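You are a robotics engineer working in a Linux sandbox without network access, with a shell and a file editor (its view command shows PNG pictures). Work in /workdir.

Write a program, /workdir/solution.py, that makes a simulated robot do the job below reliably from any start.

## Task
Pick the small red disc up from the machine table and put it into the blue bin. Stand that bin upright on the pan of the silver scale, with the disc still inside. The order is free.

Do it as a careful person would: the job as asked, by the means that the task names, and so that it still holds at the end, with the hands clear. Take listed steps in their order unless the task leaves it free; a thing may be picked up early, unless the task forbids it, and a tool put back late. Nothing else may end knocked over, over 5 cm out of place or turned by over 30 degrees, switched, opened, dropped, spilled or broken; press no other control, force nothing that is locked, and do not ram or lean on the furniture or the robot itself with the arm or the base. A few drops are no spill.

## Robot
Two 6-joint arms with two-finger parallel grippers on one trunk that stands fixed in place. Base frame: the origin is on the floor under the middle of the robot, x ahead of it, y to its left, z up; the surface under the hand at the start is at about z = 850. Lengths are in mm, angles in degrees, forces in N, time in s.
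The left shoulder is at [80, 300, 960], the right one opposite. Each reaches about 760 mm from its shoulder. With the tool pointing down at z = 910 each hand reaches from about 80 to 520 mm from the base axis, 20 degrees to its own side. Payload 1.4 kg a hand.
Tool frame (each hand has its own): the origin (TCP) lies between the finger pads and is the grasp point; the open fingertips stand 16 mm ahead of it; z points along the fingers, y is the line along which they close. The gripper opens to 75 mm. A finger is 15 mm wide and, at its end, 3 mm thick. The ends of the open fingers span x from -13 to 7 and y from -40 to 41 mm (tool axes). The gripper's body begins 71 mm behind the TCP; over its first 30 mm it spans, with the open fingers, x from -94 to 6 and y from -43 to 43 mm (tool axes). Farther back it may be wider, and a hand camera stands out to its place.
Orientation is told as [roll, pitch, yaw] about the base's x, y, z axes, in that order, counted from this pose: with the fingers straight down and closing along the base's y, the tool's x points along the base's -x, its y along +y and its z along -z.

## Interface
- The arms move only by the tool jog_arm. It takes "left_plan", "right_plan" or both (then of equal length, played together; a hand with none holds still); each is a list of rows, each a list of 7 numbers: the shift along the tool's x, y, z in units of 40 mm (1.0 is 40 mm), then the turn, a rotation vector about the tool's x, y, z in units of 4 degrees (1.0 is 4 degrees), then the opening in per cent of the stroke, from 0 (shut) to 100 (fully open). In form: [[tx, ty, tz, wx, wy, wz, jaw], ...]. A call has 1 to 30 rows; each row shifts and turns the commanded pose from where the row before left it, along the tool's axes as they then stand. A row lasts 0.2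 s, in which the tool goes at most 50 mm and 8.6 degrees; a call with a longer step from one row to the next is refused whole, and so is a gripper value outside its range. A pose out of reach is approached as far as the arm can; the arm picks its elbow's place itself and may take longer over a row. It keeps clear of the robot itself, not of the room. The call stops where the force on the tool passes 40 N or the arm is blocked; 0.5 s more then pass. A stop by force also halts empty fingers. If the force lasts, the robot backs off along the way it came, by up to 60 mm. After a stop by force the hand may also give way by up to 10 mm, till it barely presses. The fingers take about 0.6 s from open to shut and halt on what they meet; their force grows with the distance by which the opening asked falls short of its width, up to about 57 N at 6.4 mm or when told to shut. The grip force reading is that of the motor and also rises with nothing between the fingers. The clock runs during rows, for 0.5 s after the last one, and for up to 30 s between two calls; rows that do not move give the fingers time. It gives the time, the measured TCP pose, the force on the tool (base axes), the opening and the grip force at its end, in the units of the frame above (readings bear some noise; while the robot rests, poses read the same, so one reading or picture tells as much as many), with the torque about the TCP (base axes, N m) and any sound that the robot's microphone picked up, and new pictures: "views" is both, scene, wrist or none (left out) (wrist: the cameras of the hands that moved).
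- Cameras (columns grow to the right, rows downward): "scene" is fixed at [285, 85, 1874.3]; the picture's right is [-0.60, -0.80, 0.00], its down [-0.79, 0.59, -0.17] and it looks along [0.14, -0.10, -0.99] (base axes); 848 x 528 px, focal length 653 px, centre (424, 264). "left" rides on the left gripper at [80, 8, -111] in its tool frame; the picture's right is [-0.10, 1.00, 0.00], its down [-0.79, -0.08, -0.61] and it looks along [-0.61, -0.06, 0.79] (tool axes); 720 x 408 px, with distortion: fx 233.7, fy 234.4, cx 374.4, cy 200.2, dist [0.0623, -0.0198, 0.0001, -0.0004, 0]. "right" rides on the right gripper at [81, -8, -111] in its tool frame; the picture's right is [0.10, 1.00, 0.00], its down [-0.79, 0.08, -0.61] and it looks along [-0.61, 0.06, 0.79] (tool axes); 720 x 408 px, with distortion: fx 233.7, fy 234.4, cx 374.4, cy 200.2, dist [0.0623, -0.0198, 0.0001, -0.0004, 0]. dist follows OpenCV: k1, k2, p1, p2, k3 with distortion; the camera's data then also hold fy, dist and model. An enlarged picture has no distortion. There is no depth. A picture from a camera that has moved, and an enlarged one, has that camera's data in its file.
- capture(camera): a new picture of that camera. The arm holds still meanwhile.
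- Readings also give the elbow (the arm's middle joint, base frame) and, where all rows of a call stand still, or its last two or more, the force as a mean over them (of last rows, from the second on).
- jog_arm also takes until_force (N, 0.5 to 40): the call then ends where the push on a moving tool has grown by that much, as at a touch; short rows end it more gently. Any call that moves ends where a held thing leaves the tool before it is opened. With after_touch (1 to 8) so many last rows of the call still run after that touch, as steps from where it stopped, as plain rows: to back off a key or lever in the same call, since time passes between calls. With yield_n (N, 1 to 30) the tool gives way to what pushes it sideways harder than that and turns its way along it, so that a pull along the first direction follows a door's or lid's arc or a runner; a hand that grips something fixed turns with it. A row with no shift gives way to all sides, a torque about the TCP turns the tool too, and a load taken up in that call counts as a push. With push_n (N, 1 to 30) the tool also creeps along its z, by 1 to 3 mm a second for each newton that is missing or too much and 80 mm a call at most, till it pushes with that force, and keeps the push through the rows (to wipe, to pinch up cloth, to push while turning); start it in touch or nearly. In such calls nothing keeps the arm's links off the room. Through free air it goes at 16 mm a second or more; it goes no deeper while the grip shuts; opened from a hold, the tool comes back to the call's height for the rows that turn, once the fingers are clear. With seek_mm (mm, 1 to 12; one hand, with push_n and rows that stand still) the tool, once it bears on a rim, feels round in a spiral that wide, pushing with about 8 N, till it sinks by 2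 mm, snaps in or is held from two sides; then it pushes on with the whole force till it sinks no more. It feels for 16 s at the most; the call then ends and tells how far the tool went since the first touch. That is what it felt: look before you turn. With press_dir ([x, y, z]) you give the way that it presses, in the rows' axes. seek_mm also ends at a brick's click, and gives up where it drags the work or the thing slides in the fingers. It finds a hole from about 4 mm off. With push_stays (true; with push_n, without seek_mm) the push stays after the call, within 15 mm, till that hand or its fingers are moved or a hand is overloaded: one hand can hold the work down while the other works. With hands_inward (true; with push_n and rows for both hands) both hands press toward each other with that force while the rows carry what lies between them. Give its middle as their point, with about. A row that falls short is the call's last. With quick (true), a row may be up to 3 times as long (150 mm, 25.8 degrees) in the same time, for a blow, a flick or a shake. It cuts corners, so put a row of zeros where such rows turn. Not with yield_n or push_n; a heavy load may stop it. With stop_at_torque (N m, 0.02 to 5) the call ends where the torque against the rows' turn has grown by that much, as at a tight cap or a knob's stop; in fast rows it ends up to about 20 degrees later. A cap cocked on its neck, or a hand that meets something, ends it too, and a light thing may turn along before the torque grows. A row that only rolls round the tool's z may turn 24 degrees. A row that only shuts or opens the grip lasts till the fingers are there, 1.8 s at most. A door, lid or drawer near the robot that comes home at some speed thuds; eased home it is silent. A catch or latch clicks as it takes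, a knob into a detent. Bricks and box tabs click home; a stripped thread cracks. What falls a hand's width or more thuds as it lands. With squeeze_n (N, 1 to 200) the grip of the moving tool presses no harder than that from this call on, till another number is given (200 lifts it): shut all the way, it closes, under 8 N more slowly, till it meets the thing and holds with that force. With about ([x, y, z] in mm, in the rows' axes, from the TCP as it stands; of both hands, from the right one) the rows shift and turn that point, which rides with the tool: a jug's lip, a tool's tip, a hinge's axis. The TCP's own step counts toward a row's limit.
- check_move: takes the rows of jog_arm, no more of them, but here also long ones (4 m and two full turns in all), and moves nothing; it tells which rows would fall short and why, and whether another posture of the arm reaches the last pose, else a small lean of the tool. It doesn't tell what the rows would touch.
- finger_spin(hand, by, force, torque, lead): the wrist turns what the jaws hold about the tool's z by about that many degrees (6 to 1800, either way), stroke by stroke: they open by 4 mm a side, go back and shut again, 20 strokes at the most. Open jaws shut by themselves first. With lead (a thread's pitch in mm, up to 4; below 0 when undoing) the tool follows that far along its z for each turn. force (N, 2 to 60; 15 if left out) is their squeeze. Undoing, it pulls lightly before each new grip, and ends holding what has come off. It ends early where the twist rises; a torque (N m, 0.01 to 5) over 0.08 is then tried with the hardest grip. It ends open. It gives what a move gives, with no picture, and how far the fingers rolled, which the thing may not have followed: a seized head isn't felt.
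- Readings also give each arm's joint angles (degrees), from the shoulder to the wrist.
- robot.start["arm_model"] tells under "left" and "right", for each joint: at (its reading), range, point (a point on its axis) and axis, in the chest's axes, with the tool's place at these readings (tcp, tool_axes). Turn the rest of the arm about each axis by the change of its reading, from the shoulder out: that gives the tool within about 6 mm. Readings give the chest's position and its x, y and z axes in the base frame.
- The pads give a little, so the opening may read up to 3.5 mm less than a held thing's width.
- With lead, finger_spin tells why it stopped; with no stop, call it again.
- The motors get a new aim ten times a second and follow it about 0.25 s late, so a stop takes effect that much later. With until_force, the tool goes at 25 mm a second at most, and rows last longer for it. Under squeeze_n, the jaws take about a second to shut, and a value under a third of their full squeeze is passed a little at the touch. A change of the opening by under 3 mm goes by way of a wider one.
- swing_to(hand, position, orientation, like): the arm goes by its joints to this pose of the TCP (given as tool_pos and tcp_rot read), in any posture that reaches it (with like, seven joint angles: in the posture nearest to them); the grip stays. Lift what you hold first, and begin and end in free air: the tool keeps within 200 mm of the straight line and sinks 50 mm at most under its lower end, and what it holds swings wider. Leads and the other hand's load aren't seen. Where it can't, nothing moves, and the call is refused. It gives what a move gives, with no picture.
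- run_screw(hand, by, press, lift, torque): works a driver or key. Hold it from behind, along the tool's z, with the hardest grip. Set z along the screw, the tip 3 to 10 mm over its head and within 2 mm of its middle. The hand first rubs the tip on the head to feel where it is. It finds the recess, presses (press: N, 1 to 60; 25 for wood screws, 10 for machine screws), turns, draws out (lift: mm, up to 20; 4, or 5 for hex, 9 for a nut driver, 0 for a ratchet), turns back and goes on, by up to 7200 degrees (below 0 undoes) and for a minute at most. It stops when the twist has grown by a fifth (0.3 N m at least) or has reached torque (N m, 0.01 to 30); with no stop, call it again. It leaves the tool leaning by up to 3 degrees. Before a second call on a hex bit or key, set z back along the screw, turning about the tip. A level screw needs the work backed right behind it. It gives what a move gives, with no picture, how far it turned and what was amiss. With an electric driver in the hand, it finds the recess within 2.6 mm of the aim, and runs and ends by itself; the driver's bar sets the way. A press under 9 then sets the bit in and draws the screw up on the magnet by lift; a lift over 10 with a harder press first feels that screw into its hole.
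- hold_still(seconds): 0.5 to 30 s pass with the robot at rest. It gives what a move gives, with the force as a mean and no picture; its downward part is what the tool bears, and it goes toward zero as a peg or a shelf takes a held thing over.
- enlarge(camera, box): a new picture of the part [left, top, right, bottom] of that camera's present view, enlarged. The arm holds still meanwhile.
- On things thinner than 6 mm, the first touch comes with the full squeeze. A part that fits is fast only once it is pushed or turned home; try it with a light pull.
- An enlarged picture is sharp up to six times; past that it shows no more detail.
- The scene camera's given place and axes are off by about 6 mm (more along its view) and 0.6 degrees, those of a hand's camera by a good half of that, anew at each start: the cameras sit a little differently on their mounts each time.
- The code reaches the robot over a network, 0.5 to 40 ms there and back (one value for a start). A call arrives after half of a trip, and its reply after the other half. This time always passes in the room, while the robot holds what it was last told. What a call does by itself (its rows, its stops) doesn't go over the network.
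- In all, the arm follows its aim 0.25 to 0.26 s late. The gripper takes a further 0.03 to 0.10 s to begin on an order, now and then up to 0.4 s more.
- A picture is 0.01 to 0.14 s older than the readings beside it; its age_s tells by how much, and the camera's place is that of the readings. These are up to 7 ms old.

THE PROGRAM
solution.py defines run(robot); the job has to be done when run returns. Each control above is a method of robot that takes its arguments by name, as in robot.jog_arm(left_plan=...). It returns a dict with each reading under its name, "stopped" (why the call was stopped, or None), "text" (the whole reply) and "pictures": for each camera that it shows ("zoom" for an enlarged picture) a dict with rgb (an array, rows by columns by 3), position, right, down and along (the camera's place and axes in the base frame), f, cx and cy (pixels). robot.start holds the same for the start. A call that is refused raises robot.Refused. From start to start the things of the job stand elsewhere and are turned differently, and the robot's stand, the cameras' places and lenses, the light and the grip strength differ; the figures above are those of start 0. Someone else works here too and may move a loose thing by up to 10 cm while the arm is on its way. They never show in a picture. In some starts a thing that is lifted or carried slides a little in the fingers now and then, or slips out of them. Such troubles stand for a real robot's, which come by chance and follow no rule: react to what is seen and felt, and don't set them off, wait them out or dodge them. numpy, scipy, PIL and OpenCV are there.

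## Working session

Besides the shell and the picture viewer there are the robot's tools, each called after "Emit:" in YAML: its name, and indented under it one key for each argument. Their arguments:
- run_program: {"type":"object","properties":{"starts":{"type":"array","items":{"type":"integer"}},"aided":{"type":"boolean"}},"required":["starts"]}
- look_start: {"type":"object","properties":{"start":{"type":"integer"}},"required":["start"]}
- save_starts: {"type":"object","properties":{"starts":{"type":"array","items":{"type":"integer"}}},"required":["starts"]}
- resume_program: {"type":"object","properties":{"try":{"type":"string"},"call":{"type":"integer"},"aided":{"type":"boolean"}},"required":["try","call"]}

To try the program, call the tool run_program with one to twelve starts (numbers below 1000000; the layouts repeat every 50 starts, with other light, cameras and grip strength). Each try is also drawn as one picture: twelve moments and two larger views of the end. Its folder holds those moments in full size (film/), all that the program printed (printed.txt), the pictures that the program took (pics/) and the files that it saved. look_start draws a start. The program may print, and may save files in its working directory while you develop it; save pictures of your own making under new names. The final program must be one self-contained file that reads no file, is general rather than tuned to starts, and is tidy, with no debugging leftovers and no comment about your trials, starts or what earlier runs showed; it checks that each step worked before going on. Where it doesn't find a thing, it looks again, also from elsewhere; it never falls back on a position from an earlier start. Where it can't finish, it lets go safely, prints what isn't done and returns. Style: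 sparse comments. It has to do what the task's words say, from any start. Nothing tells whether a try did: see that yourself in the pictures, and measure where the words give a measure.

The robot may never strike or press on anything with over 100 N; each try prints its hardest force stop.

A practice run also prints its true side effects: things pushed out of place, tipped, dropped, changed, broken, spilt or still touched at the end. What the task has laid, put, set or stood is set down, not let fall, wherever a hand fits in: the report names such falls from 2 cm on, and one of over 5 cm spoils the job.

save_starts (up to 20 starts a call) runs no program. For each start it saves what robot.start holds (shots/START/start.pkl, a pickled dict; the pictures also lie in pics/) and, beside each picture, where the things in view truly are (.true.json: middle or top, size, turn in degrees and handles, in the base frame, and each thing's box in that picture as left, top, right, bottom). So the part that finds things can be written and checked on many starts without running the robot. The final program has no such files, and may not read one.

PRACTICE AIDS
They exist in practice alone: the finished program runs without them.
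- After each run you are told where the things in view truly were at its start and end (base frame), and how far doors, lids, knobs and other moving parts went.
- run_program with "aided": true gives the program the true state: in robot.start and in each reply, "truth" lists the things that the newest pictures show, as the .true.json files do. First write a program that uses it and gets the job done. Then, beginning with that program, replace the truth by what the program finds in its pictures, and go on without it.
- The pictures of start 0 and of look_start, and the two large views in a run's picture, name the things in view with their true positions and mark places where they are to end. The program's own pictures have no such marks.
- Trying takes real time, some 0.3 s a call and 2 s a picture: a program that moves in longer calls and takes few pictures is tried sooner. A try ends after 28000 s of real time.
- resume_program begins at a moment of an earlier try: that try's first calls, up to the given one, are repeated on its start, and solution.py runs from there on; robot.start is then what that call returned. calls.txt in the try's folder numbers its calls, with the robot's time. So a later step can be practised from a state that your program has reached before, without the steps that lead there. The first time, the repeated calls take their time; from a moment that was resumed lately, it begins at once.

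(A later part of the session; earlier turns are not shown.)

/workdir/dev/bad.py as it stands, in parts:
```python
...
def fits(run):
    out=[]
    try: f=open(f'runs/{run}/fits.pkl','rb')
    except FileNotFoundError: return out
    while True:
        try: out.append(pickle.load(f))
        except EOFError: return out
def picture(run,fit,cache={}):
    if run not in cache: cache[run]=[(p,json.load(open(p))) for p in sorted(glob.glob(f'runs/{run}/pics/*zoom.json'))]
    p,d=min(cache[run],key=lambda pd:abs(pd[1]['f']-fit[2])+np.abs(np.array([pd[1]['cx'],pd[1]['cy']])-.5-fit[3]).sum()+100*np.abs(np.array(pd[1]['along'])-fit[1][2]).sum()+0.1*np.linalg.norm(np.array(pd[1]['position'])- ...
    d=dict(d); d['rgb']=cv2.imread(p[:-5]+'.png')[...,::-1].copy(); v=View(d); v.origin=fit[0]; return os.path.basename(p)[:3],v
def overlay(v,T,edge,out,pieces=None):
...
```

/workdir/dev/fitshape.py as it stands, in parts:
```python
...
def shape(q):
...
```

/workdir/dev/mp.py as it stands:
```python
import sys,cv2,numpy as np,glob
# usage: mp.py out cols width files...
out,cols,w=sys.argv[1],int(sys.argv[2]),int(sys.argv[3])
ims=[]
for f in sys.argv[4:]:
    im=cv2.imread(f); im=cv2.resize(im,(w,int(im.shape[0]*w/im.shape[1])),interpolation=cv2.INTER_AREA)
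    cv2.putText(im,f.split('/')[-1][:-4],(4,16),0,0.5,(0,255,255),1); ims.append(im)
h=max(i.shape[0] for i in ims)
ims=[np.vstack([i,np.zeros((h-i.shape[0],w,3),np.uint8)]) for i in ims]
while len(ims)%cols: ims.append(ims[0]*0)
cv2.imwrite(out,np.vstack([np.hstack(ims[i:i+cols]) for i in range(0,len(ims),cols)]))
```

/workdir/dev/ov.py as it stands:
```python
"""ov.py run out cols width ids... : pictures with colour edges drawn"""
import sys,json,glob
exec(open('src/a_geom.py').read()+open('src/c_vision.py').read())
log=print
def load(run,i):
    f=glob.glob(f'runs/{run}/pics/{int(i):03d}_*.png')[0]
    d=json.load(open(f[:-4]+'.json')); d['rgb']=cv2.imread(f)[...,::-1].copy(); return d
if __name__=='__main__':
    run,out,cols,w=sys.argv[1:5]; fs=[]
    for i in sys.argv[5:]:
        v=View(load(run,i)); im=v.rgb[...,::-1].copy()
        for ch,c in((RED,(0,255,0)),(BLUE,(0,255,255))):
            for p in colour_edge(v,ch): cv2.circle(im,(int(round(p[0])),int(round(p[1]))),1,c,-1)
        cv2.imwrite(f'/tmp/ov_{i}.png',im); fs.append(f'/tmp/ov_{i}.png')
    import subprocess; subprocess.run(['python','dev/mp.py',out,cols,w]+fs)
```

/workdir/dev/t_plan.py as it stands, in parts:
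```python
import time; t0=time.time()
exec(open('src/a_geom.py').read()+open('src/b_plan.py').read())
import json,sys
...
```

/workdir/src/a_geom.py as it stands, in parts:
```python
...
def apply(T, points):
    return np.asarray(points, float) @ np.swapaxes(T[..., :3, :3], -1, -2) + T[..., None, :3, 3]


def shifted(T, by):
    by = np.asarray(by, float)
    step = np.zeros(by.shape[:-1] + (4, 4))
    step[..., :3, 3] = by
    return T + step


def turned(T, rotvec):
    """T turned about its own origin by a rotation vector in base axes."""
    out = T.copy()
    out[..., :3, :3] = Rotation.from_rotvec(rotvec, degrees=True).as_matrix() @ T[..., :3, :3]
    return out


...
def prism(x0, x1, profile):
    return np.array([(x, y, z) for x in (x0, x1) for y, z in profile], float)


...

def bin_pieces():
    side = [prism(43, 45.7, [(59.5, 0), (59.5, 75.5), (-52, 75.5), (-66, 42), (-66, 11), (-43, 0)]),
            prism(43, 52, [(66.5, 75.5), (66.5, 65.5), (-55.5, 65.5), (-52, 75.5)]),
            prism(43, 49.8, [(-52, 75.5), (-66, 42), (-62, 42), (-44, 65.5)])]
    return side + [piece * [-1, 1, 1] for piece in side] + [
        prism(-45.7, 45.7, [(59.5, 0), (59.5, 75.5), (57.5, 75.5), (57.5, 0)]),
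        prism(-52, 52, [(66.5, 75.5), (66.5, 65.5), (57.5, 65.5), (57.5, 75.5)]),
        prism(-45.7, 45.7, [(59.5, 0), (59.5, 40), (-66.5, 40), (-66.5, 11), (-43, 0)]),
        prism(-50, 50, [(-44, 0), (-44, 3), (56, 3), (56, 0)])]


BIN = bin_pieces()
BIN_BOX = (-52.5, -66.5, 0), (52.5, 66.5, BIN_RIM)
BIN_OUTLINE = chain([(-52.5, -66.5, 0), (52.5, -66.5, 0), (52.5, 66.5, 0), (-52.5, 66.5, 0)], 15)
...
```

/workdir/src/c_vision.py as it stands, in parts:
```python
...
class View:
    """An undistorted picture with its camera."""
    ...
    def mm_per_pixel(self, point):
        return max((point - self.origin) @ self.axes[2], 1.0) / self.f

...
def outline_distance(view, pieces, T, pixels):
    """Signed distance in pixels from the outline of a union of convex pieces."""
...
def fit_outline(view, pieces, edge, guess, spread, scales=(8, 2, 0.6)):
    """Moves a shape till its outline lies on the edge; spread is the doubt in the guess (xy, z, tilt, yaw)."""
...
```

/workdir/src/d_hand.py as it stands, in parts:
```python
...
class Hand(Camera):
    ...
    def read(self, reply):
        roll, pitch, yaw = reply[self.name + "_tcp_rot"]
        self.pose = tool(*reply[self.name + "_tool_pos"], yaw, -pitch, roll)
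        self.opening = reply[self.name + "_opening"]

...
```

View /tmp/a.png

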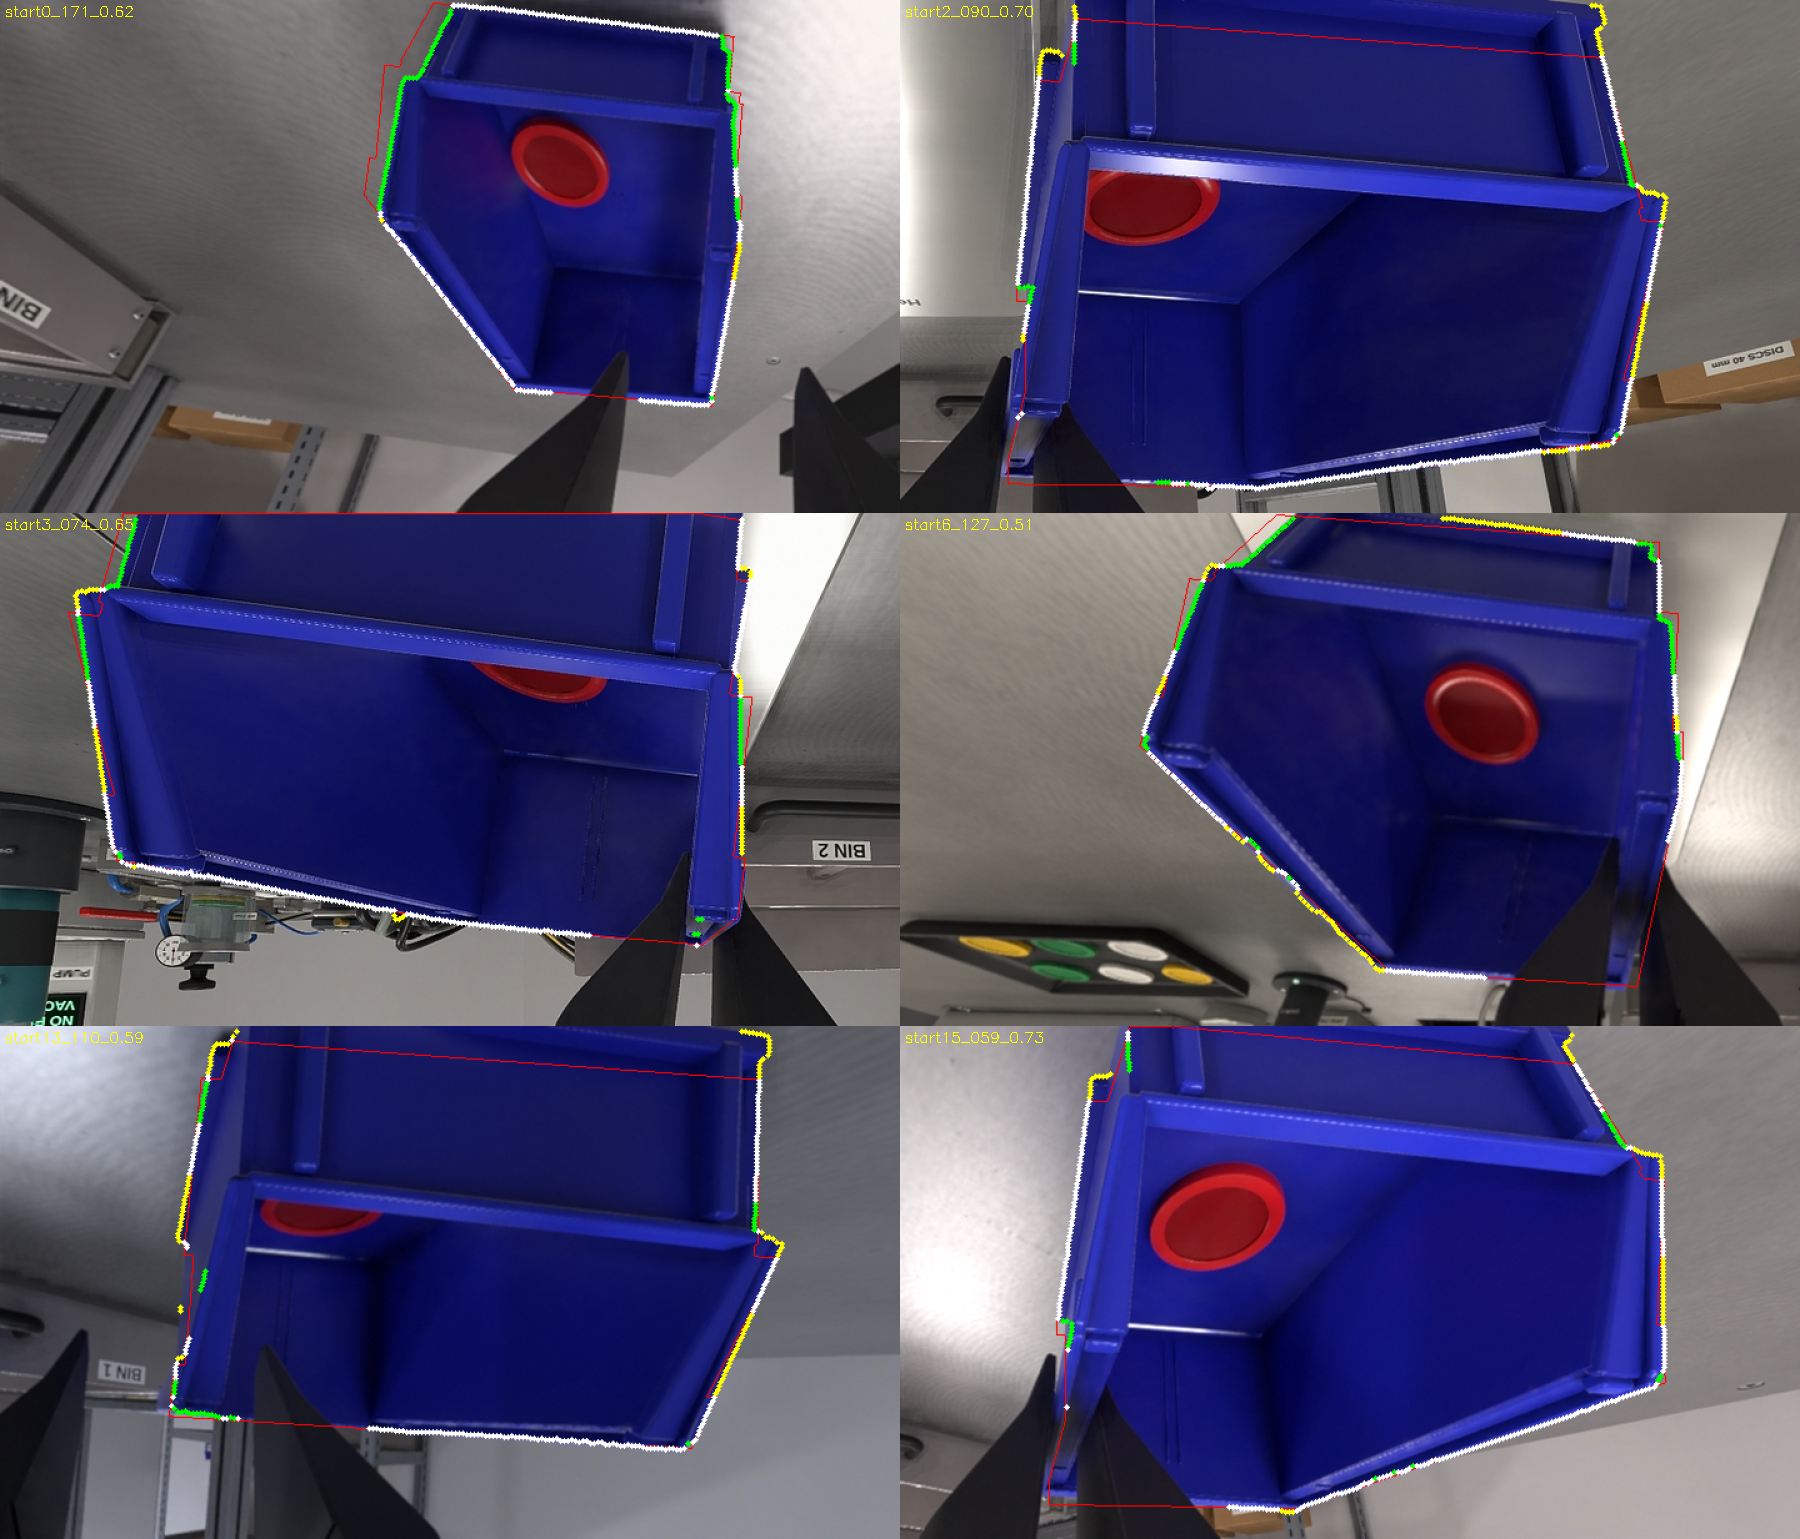

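```bash
cd /workdir; cat > dev/shape2.py <<'E'
import sys
sys.argv=sys.argv[:1]
exec(open('dev/bad.py').read())
from scipy.sparse import lil_matrix
np.set_printoptions(suppress=True,precision=1,linewidth=200)
P0=dict(xw=45.7,xwb=45.7,ybb=59.5,ybt=59.5,top=75.5,yft=-52,yfm=-66,zm=42,yfl=-66,zl=11,yff=-43,
 xr=52,yr=66.5,zr=65.5,yr1=-55.5,yr2=-52,
 xl1=49.8,xl2=49.8,l1y=-52,l1z=75.5,l2y=-67,l2z=42,l3y=-62,l3z=40,l4y=-44,l4z=65.5,
 bx=48,by0=-53,by1=-45,bz=77.5,
 fx=50,fy0=-45,fy1=56,fz=3,
 ty=-66.5,tz=40,
 hx=38,hy=-69,hy2=-69,hz0=10,hz1=38,
 gx=45.5,gy=-69,gz0=8,gz1=11,
 xrb=52,topb=75.5)
K=list(P0); p0=np.array([P0[k] for k in K],float)
def build(p):
    g=type('P',(),dict(zip(K,p)))
    wall=prism(43,g.xw,[(g.ybb,0),(g.ybt,g.top),(g.yft,g.top),(g.yfm,g.zm),(g.yfl,g.zl),(g.yff,0)])
    wall[6:,0]=g.xwb+(g.xw-g.xwb)*wall[6:,2]/75
    ledge=prism(43,g.xl1,[(g.l1y,g.l1z),(g.l2y,g.l2z),(g.l3y,g.l3z),(g.l4y,g.l4z)]); ledge[5:7,0]=g.xl2
    side=[wall,prism(43,g.xr,[(g.yr,g.top),(g.yr,g.zr),(g.yr1,g.zr),(g.yr2,g.top)]),ledge,
          prism(43,g.bx,[(g.by0,70),(g.by0,g.bz),(g.by1,g.bz),(g.by1,70)])]
    return side+[s*[-1,1,1] for s in side]+[
        prism(-45,45,[(g.ybb,0),(g.ybt,g.top),(57.5,g.top),(57.5,0)]),
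        prism(-g.xrb,g.xrb,[(g.yr,g.topb),(g.yr,g.zr),(57.5,g.zr),(57.5,g.topb)]),
        prism(-45,45,[(58,0),(58,g.tz),(g.ty,g.tz),(g.yfl,g.zl),(g.yff,0)]),
        prism(-g.fx,g.fx,[(g.fy0,0),(g.fy0,g.fz),(g.fy1,g.fz),(g.fy1,0)]),
        prism(-g.hx,g.hx,[(g.hy,g.hz0),(g.hy2,g.hz1),(-60,g.hz1),(-60,g.hz0)]),
        prism(-g.gx,g.gx,[(g.gy,g.gz0),(g.gy,g.gz1),(-60,g.gz1),(-60,g.gz0)])]
def views():
    out=[]
    for r in sorted(glob.glob('runs/01[012]_*')):
        run=os.path.basename(r); last=None
        for i,f in enumerate(fits(run)):
            if (f[7] if len(f)>7 else 'bin')!='bin' or len(f[4])<150 or f[6]<0.4: continue
            if run=='012_start8' and 7<=i-4<=15: continue
            v=View.__new__(View); v.origin,v.axes,v.f,v.centre=f[:4]
            c=apply(np.linalg.inv(f[5]),[f[0]])[0]
            if last is not None and np.linalg.norm(c-last)<8: continue
            last=c
            out.append([v,f[4][np.linspace(0,len(f[4])-1,220).astype(int)].astype(float),f[5],run,i])
    return out
if __name__=='__main__':
    V=views(); print(len(V),flush=True)
    rng=np.random.default_rng(0)
    p=p0.copy()
    for rnd,sc in enumerate((1.5,1.0,0.7,0.6)):
        B=build(p); ms=[]
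        for w in V:
            starts=[w[2]]+[turned(shifted(w[2],rng.normal(0,3,3)),rng.normal(0,2,3)) for _ in range(2 if rnd<3 else 0)]
            f=max((fit_outline(w[0],B,w[1],s,(10,10,5,5),(4,1.5,0.7)) for s in starts),key=lambda f:f.match); w[2]=f.pose; ms.append(f.match)
        print(rnd,np.percentile(ms,[5,25,50,75])*100,flush=True)
        U=[w for w,m in zip(V,ms) if m>0.5]
        def res(x):
            B=build(x[:len(K)]); out=[(x[:len(K)]-p0)/np.array([0.02 if k in('xr','top','yr') else 1.0 for k in K])]
            for j,w in enumerate(U):
                d=x[len(K)+6*j:][:6]; T=turned(shifted(w[2],d[:3]),d[3:])
                m=outline_distance(w[0],B,T,w[1])*w[0].mm_per_pixel(w[2][:3,3])/sc
                out.append(np.sign(m)*np.sqrt(np.log1p(m*m)))
            return np.concatenate(out)
        S=lil_matrix((len(K)+220*len(U),len(K)+6*len(U)),dtype=int); S[:,:len(K)]=1
        for j in range(len(U)): S[len(K)+220*j:len(K)+220*j+220,len(K)+6*j:len(K)+6*j+6]=1
        r=least_squares(res,np.r_[p,np.zeros(6*len(U))],jac_sparsity=S,max_nfev=9,x_scale='jac',diff_step=None)
        p=r.x[:len(K)]
        for j,w in enumerate(U):
            d=r.x[len(K)+6*j:][:6]; w[2]=turned(shifted(w[2],d[:3]),d[3:])
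        print({k:round(float(v),1) for k,v in zip(K,p)},flush=True)
    pickle.dump((p,[(w[2],w[3],w[4]) for w in V]),open('/tmp/shape.pkl','wb'))
E
time python dev/shape2.py
```

```text
142
0 [60.  66.9 72.  78.8]
{'xw': 45.3, 'xwb': 45.1, 'ybb': 58.8, 'ybt': 62.3, 'top': 75.5, 'yft': -49.7, 'yfm': -64.7, 'zm': 41.9, 'yfl': -64.8, 'zl': 6.7, 'yff': -47.2, 'xr': 52.0, 'yr': 66.5, 'zr': 65.6, 'yr1': -54.1, 'yr2': -50.8, 'xl1': 52.2, 'xl2': 46.9, 'l1y': -51.3, 'l1z': 75.4, 'l2y': -67.2, 'l2z': 40.1, 'l3y': -62.3, 'l3z': 41.1, 'l4y': -44.0, 'l4z': 67.5, 'bx': 49.2, 'by0': -50.4, 'by1': -45.9, 'bz': 76.3, 'fx': 49.6, 'fy0': -45.6, 'fy1': 56.7, 'fz': 0.3, 'ty': -64.9, 'tz': 40.1, 'hx': 38.9, 'hy': -67.9, 'hy2': -67.0, 'hz0': 10.0, 'hz1': 40.1, 'gx': 42.6, 'gy': -68.2, 'gz0': 5.5, 'gz1': 8.2, 'xrb': 51.9, 'topb': 75.8}
1 [71.6 83.4 87.8 92.6]
{'xw': 45.3, 'xwb': 45.0, 'ybb': 59.0, 'ybt': 62.4, 'top': 75.5, 'yft': -50.3, 'yfm': -64.3, 'zm': 41.9, 'yfl': -64.6, 'zl': 6.5, 'yff': -47.7, 'xr': 51.9, 'yr': 66.5, 'zr': 65.6, 'yr1': -53.4, 'yr2': -50.4, 'xl1': 52.0, 'xl2': 46.9, 'l1y': -51.3, 'l1z': 75.0, 'l2y': -67.0, 'l2z': 40.0, 'l3y': -62.4, 'l3z': 40.6, 'l4y': -44.4, 'l4z': 67.8, 'bx': 50.1, 'by0': -49.8, 'by1': -46.0, 'bz': 76.1, 'fx': 49.6, 'fy0': -45.5, 'fy1': 56.9, 'fz': 0.1, 'ty': -64.6, 'tz': 37.7, 'hx': 39.6, 'hy': -67.3, 'hy2': -66.8, 'hz0': 10.0, 'hz1': 40.1, 'gx': 42.2, 'gy': -67.8, 'gz0': 5.2, 'gz1': 8.9, 'xrb': 51.9, 'topb': 75.8}
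Still running in the background as job /tmp/bash_jobs.1000/8109839e3647 (pid 3265).
```

```bash
cd /workdir; tail -8 /tmp/bash_jobs.1000/8109839e3647/stdout; cat > /tmp/h.py <<'E'
__name__='x'
exec(open('dev/shape2.py').read())
p,W=pickle.load(open('/tmp/shape.pkl','rb')); B=build(p)
rows=[]
for T,run,i in W:
    f=fits(run)[i]; v=View.__new__(View); v.origin,v.axes,v.f,v.centre=f[:4]
    m=fit_outline(v,B,f[4].astype(float),T,(10,10,5,5),(1.5,0.7)); rows.append((m.match,run,i,m.pose))
rows.sort(key=lambda r:r[0]); fs=[]
for m,run,i,T in rows[:6]+rows[20:80:20]:
    fit=fits(run)[i]; n,v=picture(run,fit); o=f'/tmp/{run[4:]}_{n}_{m:.2f}.png'; overlay(v,T,fit[4],o,B); fs.append(o)
subprocess.run(['python','dev/mp.py','/tmp/a.png','3','620']+fs)
E
python /tmp/h.py
```

```text
0 [60.  66.9 72.  78.8]
{'xw': 45.3, 'xwb': 45.1, 'ybb': 58.8, 'ybt': 62.3, 'top': 75.5, 'yft': -49.7, 'yfm': -64.7, 'zm': 41.9, 'yfl': -64.8, 'zl': 6.7, 'yff': -47.2, 'xr': 52.0, 'yr': 66.5, 'zr': 65.6, 'yr1': -54.1, 'yr2': -50.8, 'xl1': 52.2, 'xl2': 46.9, 'l1y': -51.3, 'l1z': 75.4, 'l2y': -67.2, 'l2z': 40.1, 'l3y': -62.3, 'l3z': 41.1, 'l4y': -44.0, 'l4z': 67.5, 'bx': 49.2, 'by0': -50.4, 'by1': -45.9, 'bz': 76.3, 'fx': 49.6, 'fy0': -45.6, 'fy1': 56.7, 'fz': 0.3, 'ty': -64.9, 'tz': 40.1, 'hx': 38.9, 'hy': -67.9, 'hy2': -67.0, 'hz0': 10.0, 'hz1': 40.1, 'gx': 42.6, 'gy': -68.2, 'gz0': 5.5, 'gz1': 8.2, 'xrb': 51.9, 'topb': 75.8}
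1 [71.6 83.4 87.8 92.6]
{'xw': 45.3, 'xwb': 45.0, 'ybb': 59.0, 'ybt': 62.4, 'top': 75.5, 'yft': -50.3, 'yfm': -64.3, 'zm': 41.9, 'yfl': -64.6, 'zl': 6.5, 'yff': -47.7, 'xr': 51.9, 'yr': 66.5, 'zr': 65.6, 'yr1': -53.4, 'yr2': -50.4, 'xl1': 52.0, 'xl2': 46.9, 'l1y': -51.3, 'l1z': 75.0, 'l2y': -67.0, 'l2z': 40.0, 'l3y': -62.4, 'l3z': 40.6, 'l4y': -44.4, 'l4z': 67.8, 'bx': 50.1, 'by0': -49.8, 'by1': -46.0, 'bz': 76.1, 'fx': 49.6, 'fy0': -45.5, 'fy1': 56.9, 'fz': 0.1, 'ty': -64.6, 'tz': 37.7, 'hx': 39.6, 'hy': -67.3, 'hy2': -66.8, 'hz0': 10.0, 'hz1': 40.1, 'gx': 42.2, 'gy': -67.8, 'gz0': 5.2, 'gz1': 8.9, 'xrb': 51.9, 'topb': 75.8}
2 [71.6 83.9 88.8 93.3]
{'xw': 45.3, 'xwb': 45.0, 'ybb': 59.0, 'ybt': 62.4, 'top': 75.5, 'yft': -49.6, 'yfm': -64.3, 'zm': 41.9, 'yfl': -64.7, 'zl': 6.5, 'yff': -47.9, 'xr': 51.9, 'yr': 66.5, 'zr': 65.7, 'yr1': -53.4, 'yr2': -50.4, 'xl1': 52.1, 'xl2': 46.9, 'l1y': -51.4, 'l1z': 75.0, 'l2y': -67.0, 'l2z': 39.9, 'l3y': -62.4, 'l3z': 40.5, 'l4y': -44.6, 'l4z': 68.1, 'bx': 50.3, 'by0': -49.6, 'by1': -46.1, 'bz': 76.1, 'fx': 49.6, 'fy0': -45.5, 'fy1': 57.0, 'fz': 0.1, 'ty': -64.6, 'tz': 37.1, 'hx': 39.7, 'hy': -67.2, 'hy2': -66.8, 'hz0': 10.0, 'hz1': 40.1, 'gx': 42.2, 'gy': -67.8, 'gz0': 5.2, 'gz1': 8.9, 'xrb': 51.9, 'topb': 75.8}
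3 [71.4 83.8 88.8 93.3]
{'xw': 45.3, 'xwb': 45.0, 'ybb': 59.0, 'ybt': 62.4, 'top': 75.5, 'yft': -50.4, 'yfm': -64.3, 'zm': 41.9, 'yfl': -64.7, 'zl': 6.5, 'yff': -48.0, 'xr': 51.9, 'yr': 66.5, 'zr': 65.7, 'yr1': -53.4, 'yr2': -50.4, 'xl1': 52.1, 'xl2': 46.9, 'l1y': -51.4, 'l1z': 75.0, 'l2y': -67.0, 'l2z': 40.0, 'l3y': -62.4, 'l3z': 40.5, 'l4y': -44.6, 'l4z': 68.2, 'bx': 50.3, 'by0': -49.6, 'by1': -46.1, 'bz': 76.1, 'fx': 49.6, 'fy0': -45.5, 'fy1': 57.0, 'fz': 0.1, 'ty': -64.6, 'tz': 36.9, 'hx': 39.7, 'hy': -67.2, 'hy2': -66.8, 'hz0': 10.0, 'hz1': 40.1, 'gx': 42.2, 'gy': -67.8, 'gz0': 5.2, 'gz1': 8.8, 'xrb': 51.9, 'topb': 75.8}
```

View /tmp/a.png

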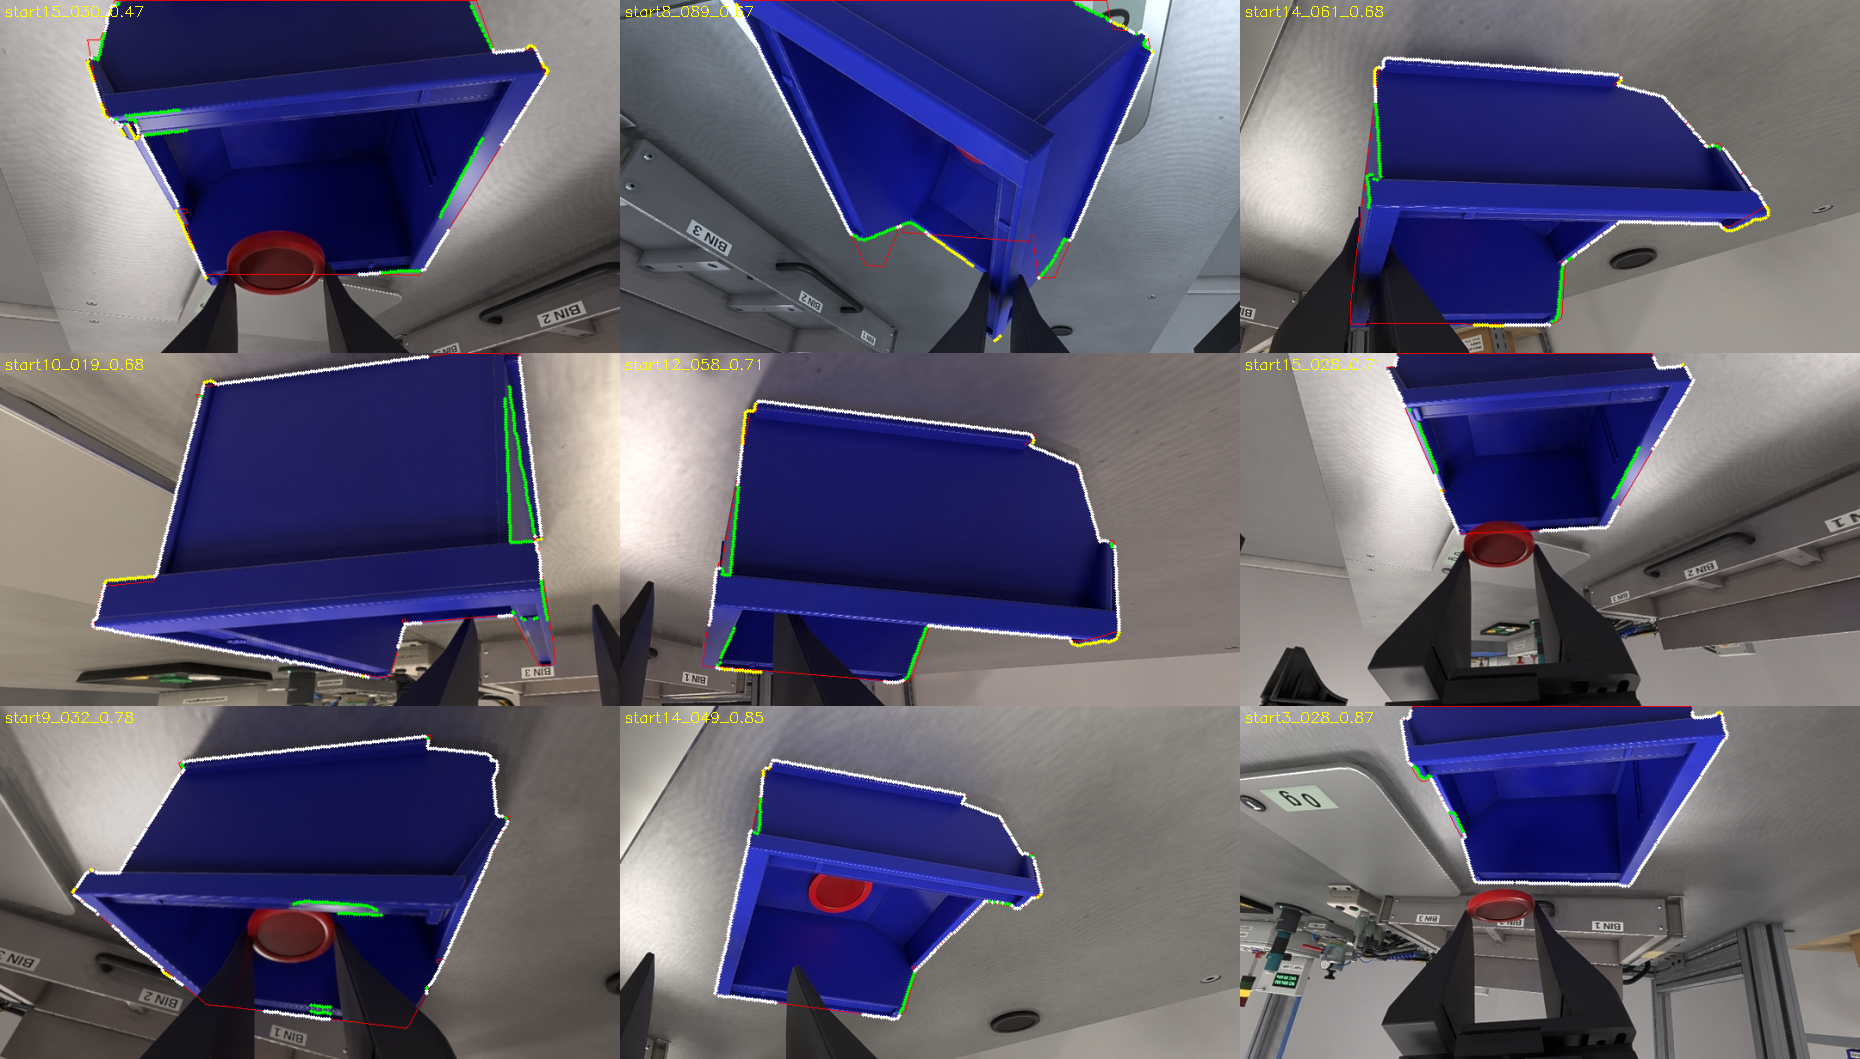

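```bash
cd /workdir; cp -r src src_v1; python - <<'E'
import re
def sub(path, old, new):
    s=open(path).read()
    assert s.count(old)==1, (path, old[:60], s.count(old))
    open(path,'w').write(s.replace(old,new))
def between(path, a, b, new):
    s=open(path).read(); i=s.index(a); j=s.index(b,i) if b else len(s)
    open(path,'w').write(s[:i]+new+s[j:])

between('src/a_geom.py','def bin_pieces():','BIN = bin_pieces()','''def bin_pieces():
    wall = prism(43, 45.2, [(59, 0), (62.4, 75.5), (-50.4, 75.5), (-64.4, 42), (-64.7, 6.5), (-48, 0)])
    rim = prism(43, 52, [(66.5, 75.5), (66.5, 65.7), (-53.4, 65.7), (-50.4, 75.7)])
    ledge = np.vstack([prism(43, 52, [(-51.4, 75), (-44.6, 68)]), prism(43, 47, [(-67, 40), (-62.4, 40.5)])])
    back = prism(-45, 45, [(59, 0), (62.4, 75.5), (57.5, 75.5), (57.5, 0)])
    back_rim = prism(-52, 52, [(66.5, 75.8), (66.5, 65.7), (57.5, 65.7), (57.5, 75.8)])
    tub = prism(-45, 45, [(58, 0), (58, 37), (-64.7, 37), (-64.7, 6.5), (-48, 0)])
    label = prism(-41, 41, [(-67.7, 5.4), (-66.8, 40), (-60, 40), (-60, 5.4)])
    foot = prism(-49.6, 49.6, [(-45.5, 0), (-45.5, 1), (57, 1), (57, 0)])
    return [piece * [side, 1, 1] for piece in (wall, rim, ledge) for side in (1, -1)] + [back, back_rim, tub, label, foot]


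''')
E
cat > /tmp/h.py <<'E'
__name__='x'
exec(open('dev/shape2.py').read())
p,W=pickle.load(open('/tmp/shape.pkl','rb'))
for B in (build(p),BIN):
  ms=[]
  for T,run,i in W:
    f=fits(run)[i]; v=View.__new__(View); v.origin,v.axes,v.f,v.centre=f[:4]
    ms.append(fit_outline(v,B,f[4].astype(float),T,(10,10,5,5),(1.5,0.7)).match)
  print(np.percentile(ms,[2,5,25,50,75])*100)
E
python /tmp/h.py; python dev/t_plan.py
```

```text
[68.1 71.9 83.9 88.8 92.8]
[68.7 71.3 82.9 87.6 92.2]
0 6.4s direct inf staged 1.1 | bin l y-67 t30 r-0 [-48   0] d35 turn-23 m53  | disc l y-10 t15 r0 -> y0 t30 r0 m34 | bin r y90 t20 r0 [-48   0] d210 turn-15 m49 PAN0
1 5.5s direct 10.6 staged 1.0 | bin l y-39 t30 r0 [48  0] d0 turn54 m60  | disc l y10 t15 r-0 -> y-75 t30 r0 m31 | bin r y15 t30 r0 [-48   0] d205 turn-15 m34 PAN0
2 1.4s disc l y60 t10 r0 -> y-101 t30 r0 m49 | bin r y-11 t45 r0 [48  0] d263 turn11 m109 PAN0
3 1.8s disc l y-20 t35 r-0 -> y-1 t30 r-8 m30 | bin r y89 t45 r0 [-48   0] d243 turn-89 m33 PAN0
4 1.6s disc r y50 t20 r0 -> y-3 t30 r-0 m57 | bin r y87 t20 r0 [48  0] d224 turn-12 m46 PAN0
5 11.9s direct 26.5 staged 25.8 | disc l y-10 t15 r0 -> y17 t30 r-8 m29 | direct inf staged inf | STUCK
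6 1.9s disc r y-20 t25 r0 -> y-11 t30 r0 m105 | bin r y79 t25 r0 [-48   0] d193 turn-4 m37 PAN0
7 1.4s disc l y-10 t20 r0 -> y-103 t30 r0 m30 | bin r y-13 t45 r0 [48  0] d275 turn13 m37 PAN0
8 2.1s disc r y50 t15 r0 -> y-32 t30 r8 m30 | bin r y58 t25 r0 [48  0] d267 turn17 m45 PAN0
9 2.0s disc l y-10 t15 r0 -> y28 t30 r-8 m27 | bin r y28 t40 r0 [ 0 62] d253 turn-28 m70 PAN0
10 6.9s direct inf staged 1.9 | bin l y-5 t40 r-0 [48  0] d78 turn20 m101  | disc l y-10 t15 r0 -> y-75 t30 r0 m39 | bin r y15 t35 r0 [-48   0] d220 turn-15 m38 PAN0
11 1.6s disc l y0 t15 r0 -> y-83 t30 r0 m69 | bin r y7 t25 r0 [-48   0] d215 turn-7 m45 PAN0
12 1.7s disc l y-10 t20 r0 -> y35 t30 r-8 m33 | bin r y35 t35 r-0 [ 0 62] d236 turn-35 m92 PAN0
13 8.5s direct inf staged 7.6 | bin l y-0 t50 r0 [-48 -18] d70 turn15 m73  | disc l y-70 t20 r0 -> y-75 t30 r16 m21 | bin r y15 t45 r0 [48  0] d227 turn-15 m41 PAN0
14 0.8s disc l y-10 t15 r0 -> y30 t30 r0 m69 | bin r y30 t25 r0 [ 0 62] d204 turn-30 m85 PAN0
15 1.4s disc l y-70 t25 r0 -> y-61 t30 r0 m77 | bin r y29 t30 r-0 [48  0] d254 turn-29 m35 PAN0
16 1.4s disc l y-50 t30 r0 -> y1 t30 r-0 m72 | bin r y1 t35 r0 [ 0 62] d317 turn-1 m46 PAN0
17 1.2s disc l y-10 t15 r0 -> y-74 t30 r0 m41 | bin r y16 t45 r0 [48  0] d244 turn-16 m118 PAN0
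18 1.4s disc r y40 t40 r-0 -> y-5 t30 r0 m97 | bin r y-5 t20 r0 [ 0 62] d186 turn5 m53 PAN0
19 0.7s disc l y-20 t35 r-0 -> y34 t30 r0 m29 | bin r y34 t45 r-0 [ 0 62] d277 turn-19 m26 PAN0
20 0.9s disc l y-20 t15 r0 -> y32 t25 r-16 m42 | bin r y-58 t20 r0 [48  0] d224 turn-17 m44 PAN0
21 1.1s disc l y-40 t15 r0 -> y36 t30 r-8 m31 | bin r y36 t35 r0 [ 0 62] d231 turn-36 m119 PAN0
22 1.0s disc l y0 t15 r0 -> y-74 t30 r16 m26 | bin r y16 t45 r0 [48  0] d208 turn-16 m127 PAN0
23 0.9s disc l y-10 t15 r0 -> y-11 t30 r0 m71 | bin r y-11 t40 r-0 [ 0 62] d201 turn11 m47 PAN0
24 3.3s direct inf staged 2.3 | bin l y-54 t35 r-0 [ 0 62] d70 turn24 m78  | disc l y-50 t20 r0 -> y-30 t30 r-0 m67 | bin r y60 t35 r0 [48  0] d209 turn15 m63 PAN0
25 0.8s disc r y40 t45 r0 -> y-68 t25 r16 m42 | bin r y22 t45 r0 [48  0] d229 turn-22 m41 PAN0
26 2.5s direct inf staged 8.7 | bin r y-0 t50 r0 [48  0] d35 turn90 m62  | disc l y-50 t30 r0 -> y-0 t30 r-16 m35 | bin r y90 t45 r0 [48  0] d212 turn-75 m38 PAN0
27 0.9s disc l y80 t10 r0 -> y-88 t30 r0 m85 | bin r y2 t20 r-0 [-48   0] d263 turn-2 m78 PAN0
28 0.9s disc l y0 t15 r0 -> y51 t30 r0 m85 | bin l y-39 t35 r0 [-48   0] d248 turn39 m41 PAN0
29 1.0s disc l y0 t15 r0 -> y-87 t30 r-0 m75 | bin r y3 t20 r-0 [48  0] d176 turn-3 m59 PAN0
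30 0.8s disc l y-10 t15 r0 -> y12 t30 r0 m109 | bin r y102 t25 r0 [48  0] d242 turn-27 m33 PAN0
31 0.7s disc r y50 t45 r0 -> y51 t30 r0 m43 | bin r y-39 t40 r-0 [-48   0] d219 turn39 m65 PAN0
32 0.8s disc r y-30 t40 r-0 -> y17 t30 r-0 m75 | bin r y17 t25 r0 [ 0 62] d186 turn-17 m46 PAN0
33 6.2s direct inf staged 3.9 | bin l y13 t40 r-0 [48  0] d35 turn17 m45  | disc l y20 t15 r-0 -> y-60 t30 r8 m25 | bin r y30 t50 r0 [-48   0] d234 turn-30 m43 PAN0
34 0.6s disc l y-30 t30 r-0 -> y-136 t25 r16 m58 | bin r y-46 t20 r0 [48  0] d246 turn46 m68 PAN0
35 0.6s disc l y-10 t15 r0 -> y-87 t30 r8 m17 | bin r y3 t45 r0 [-48   0] d269 turn-3 m39 PAN0
36 0.8s disc l y-30 t35 r0 -> y-42 t30 r0 m79 | bin r y48 t35 r0 [-48   0] d249 turn-48 m42 PAN0
37 0.7s disc l y-10 t15 r0 -> y-18 t30 r0 m30 | bin r y72 t20 r0 [-48   0] d229 turn18 m44 PAN0
38 0.6s disc r y30 t40 r0 -> y76 t20 r-8 m31 | bin r y-14 t30 r-0 [-48   0] d235 turn14 m49 PAN0
39 0.9s disc r y0 t30 r0 -> y-4 t30 r0 m85 | bin r y-4 t20 r-0 [ 0 62] d294 turn4 m41 PAN0
```

Emit:
save_starts:
  starts: [50,51,52,53,54,55,56,57,58,59,60,61,62,63,64,65,66,67,68,69]

```text
shots/50: start.pkl, pics/000_scene.true.json, pics/000_right.true.json, pics/000_left.true.json
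shots/51: start.pkl, pics/000_scene.true.json, pics/000_right.true.json, pics/000_left.true.json
shots/52: start.pkl, pics/000_scene.true.json, pics/000_right.true.json, pics/000_left.true.json
shots/53: start.pkl, pics/000_scene.true.json, pics/000_right.true.json, pics/000_left.true.json
shots/54: start.pkl, pics/000_scene.true.json, pics/000_right.true.json, pics/000_left.true.json
shots/55: start.pkl, pics/000_scene.true.json, pics/000_right.true.json, pics/000_left.true.json
shots/56: start.pkl, pics/000_scene.true.json, pics/000_right.true.json, pics/000_left.true.json
shots/57: start.pkl, pics/000_scene.true.json, pics/000_right.true.json, pics/000_left.true.json
shots/58: start.pkl, pics/000_scene.true.json, pics/000_right.true.json, pics/000_left.true.json
shots/59: start.pkl, pics/000_scene.true.json, pics/000_right.true.json, pics/000_left.true.json
shots/60: start.pkl, pics/000_scene.true.json, pics/000_right.true.json, pics/000_left.true.json
shots/61: start.pkl, pics/000_scene.true.json, pics/000_right.true.json, pics/000_left.true.json
shots/62: start.pkl, pics/000_scene.true.json, pics/000_right.true.json, pics/000_left.true.json
shots/63: start.pkl, pics/000_scene.true.json, pics/000_right.true.json, pics/000_left.true.json
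shots/64: start.pkl, pics/000_scene.true.json, pics/000_right.true.json, pics/000_left.true.json
shots/65: start.pkl, pics/000_scene.true.json, pics/000_right.true.json, pics/000_left.true.json
shots/66: start.pkl, pics/000_scene.true.json, pics/000_right.true.json, pics/000_left.true.json
shots/67: start.pkl, pics/000_scene.true.json, pics/000_right.true.json, pics/000_left.true.json
shots/68: start.pkl, pics/000_scene.true.json, pics/000_right.true.json, pics/000_left.true.json
shots/69: start.pkl, pics/000_scene.true.json, pics/000_right.true.json, pics/000_left.true.json
```

Emit:
save_starts:
  starts: [70,71,72,73,74,75,76,77,78,79,80,81,82,83,84,85,86,87,88,89]

```text
shots/70: start.pkl, pics/000_scene.true.json, pics/000_right.true.json, pics/000_left.true.json
shots/71: start.pkl, pics/000_scene.true.json, pics/000_right.true.json, pics/000_left.true.json
shots/72: start.pkl, pics/000_scene.true.json, pics/000_right.true.json, pics/000_left.true.json
shots/73: start.pkl, pics/000_scene.true.json, pics/000_right.true.json, pics/000_left.true.json
shots/74: start.pkl, pics/000_scene.true.json, pics/000_right.true.json, pics/000_left.true.json
shots/75: start.pkl, pics/000_scene.true.json, pics/000_right.true.json, pics/000_left.true.json
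shots/76: start.pkl, pics/000_scene.true.json, pics/000_right.true.json, pics/000_left.true.json
shots/77: start.pkl, pics/000_scene.true.json, pics/000_right.true.json, pics/000_left.true.json
shots/78: start.pkl, pics/000_scene.true.json, pics/000_right.true.json, pics/000_left.true.json
shots/79: start.pkl, pics/000_scene.true.json, pics/000_right.true.json, pics/000_left.true.json
shots/80: start.pkl, pics/000_scene.true.json, pics/000_right.true.json, pics/000_left.true.json
shots/81: start.pkl, pics/000_scene.true.json, pics/000_right.true.json, pics/000_left.true.json
shots/82: start.pkl, pics/000_scene.true.json, pics/000_right.true.json, pics/000_left.true.json
shots/83: start.pkl, pics/000_scene.true.json, pics/000_right.true.json, pics/000_left.true.json
shots/84: start.pkl, pics/000_scene.true.json, pics/000_right.true.json, pics/000_left.true.json
shots/85: start.pkl, pics/000_scene.true.json, pics/000_right.true.json, pics/000_left.true.json
shots/86: start.pkl, pics/000_scene.true.json, pics/000_right.true.json, pics/000_left.true.json
shots/87: start.pkl, pics/000_scene.true.json, pics/000_right.true.json, pics/000_left.true.json
shots/88: start.pkl, pics/000_scene.true.json, pics/000_right.true.json, pics/000_left.true.json
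shots/89: start.pkl, pics/000_scene.true.json, pics/000_right.true.json, pics/000_left.true.json
```

```bash
cd /workdir; cat dev/t_scale.py; python - <<'E'
import json
for s in (5,55):
  for x in json.load(open(f'shots/{s}/pics/000_scene.true.json'))['things']: print(s,{k:v for k,v in x.items() if k not in('box',)})
E
python - <<'E'
import json,numpy as np
d=[]
for s in range(40):
  t={x['name']:x for x in json.load(open(f'/workdir/shots/{s}/pics/000_scene.true.json'))['things']}
  p=t['parts scale pan']; d.append((round(min(np.hypot(p['top'][0]-60,p['top'][1]-y) for y in(300,-300))),s))
print(sorted(d))
E
```

```text
exec(open('src/a_geom.py').read()+open('src/c_vision.py').read())
import json,pickle
L=pickle.load(open('runs/003_start0/log.pkl','rb'))
v=View([o for t,o in L if t=='zoom'][2]['pictures']['zoom'])
e=EdgeMap(v,(498,-226),(150,150),.5,2); 
b=minimize(lambda p:-e.support(SCALE_OUTLINE,*p),[498,-226,1],method='Nelder-Mead',options={'initial_simplex':np.array([498,-226,1])+np.vstack([[0,0,0],np.eye(3)*2])}); print(b.x,b.fun)
k=3
im=v.from_above(pose(b.x[0],b.x[1],PAN_Z,b.x[2]),(140,100),1/k)[:,:,::-1].copy()
g=im.copy()
for a in range(-100,101,10): cv2.line(g,((a+100)*k,0),((a+100)*k,999),(0,255,255) if a%50 else (0,0,255),1)
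for a in range(-140,141,10): cv2.line(g,(0,(a+140)*k),(999,(a+140)*k),(0,255,255) if a%50 else (0,0,255),1)
im=cv2.addWeighted(im,.8,g,.2,0)
for m in(SCALE_OUTLINE,SCALE_DISPLAY,SCALE_BUTTON):
    for p in m[0]: cv2.circle(im,(int((p[1]+100)*k),int((p[0]+140)*k)),1,(255,0,0),-1)
ims=[]
for s in (20,21,25,26,39,10,17,31):
    st=pickle.load(open(f'shots/{s}/start.pkl','rb')); v=View(st['pictures']['scene']); p=scale_guesses(v)[0]
    ims.append(cv2.resize(v.from_above(pose(p[0],p[1],PAN_Z,p[2]),(140,100),1)[:,:,::-1],(200,280)))
ims.append(ims[0]*0)
cv2.imwrite('pics/a.png',np.hstack([im[:840],np.vstack([np.hstack(ims[i:i+3]) for i in(0,3,6)])]))
5 {'name': 'red disc', 'centre': [497.0, 216.0, 852.0], 'size': [40.0, 40.0, 5.0], 'yaw': 97.0, 'tilt': 0, 'foot_top_z': [850.0, 855.0]}
5 {'name': 'blue bin', 'centre': [516.0, -15.0, 889.0], 'size': [105.0, 133.0, 78.0], 'yaw': -163.0, 'tilt': 0, 'foot_top_z': [850.0, 928.0]}
5 {'name': 'parts scale pan', 'top': [812.0, -93.0, 868.0], 'size': [146.0, 140.0], 'yaw': -45.0}
5 {'name': 'black disc', 'centre': [431.0, 205.0, 852.0], 'size': [40.0, 40.0, 5.0], 'yaw': -45.0, 'tilt': 0, 'foot_top_z': [850.0, 855.0]}
5 {'name': 'parts scale tare button', 'centre': [777.0, -206.0, 869.0], 'handles': [[777.0, -206.0, 871.0]], 'moves': 'slides', 'axis': [0.0, 0.0, -1.0], 'now': -0.0, 'shut_open': [0.0, 2.0]}
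5 {'name': 'parts scale', 'centre': [799.0, -106.0, 859.0], 'size': [170.0, 220.0, 18.0], 'yaw': -45.0, 'tilt': 0, 'foot_top_z': [850.0, 868.0]}
55 {'name': 'red disc', 'centre': [497.0, 216.0, 852.0], 'size': [40.0, 40.0, 5.0], 'yaw': 97.0, 'tilt': 0, 'foot_top_z': [850.0, 855.0]}
55 {'name': 'blue bin', 'centre': [516.0, -15.0, 889.0], 'size': [105.0, 133.0, 78.0], 'yaw': -163.0, 'tilt': 0, 'foot_top_z': [850.0, 928.0]}
55 {'name': 'parts scale pan', 'top': [812.0, -93.0, 868.0], 'size': [146.0, 140.0], 'yaw': -45.0}
55 {'name': 'black disc', 'centre': [431.0, 205.0, 852.0], 'size': [40.0, 40.0, 5.0], 'yaw': -45.0, 'tilt': 0, 'foot_top_z': [850.0, 855.0]}
55 {'name': 'parts scale tare button', 'centre': [777.0, -206.0, 869.0], 'handles': [[777.0, -206.0, 871.0]], 'moves': 'slides', 'axis': [0.0, 0.0, -1.0], 'now': -0.0, 'shut_open': [0.0, 2.0]}
55 {'name': 'parts scale', 'centre': [799.0, -106.0, 859.0], 'size': [170.0, 220.0, 18.0], 'yaw': -45.0, 'tilt': 0, 'foot_top_z': [850.0, 868.0]}
[(388, 37), (416, 27), (437, 21), (448, 8), (448, 20), (448, 34), (450, 4), (451, 6), (453, 0), (455, 18), (463, 39), (467, 14), (469, 2), (476, 29), (498, 32), (506, 12), (508, 38), (513, 11), (516, 22), (517, 28), (519, 24), (525, 17), (530, 30), (544, 15), (548, 1), (548, 16), (553, 9), (559, 31), (562, 36), (567, 10), (586, 23), (597, 3), (602, 25), (606, 13), (607, 26), (609, 35), (613, 7), (616, 19), (628, 33), (780, 5)]
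```

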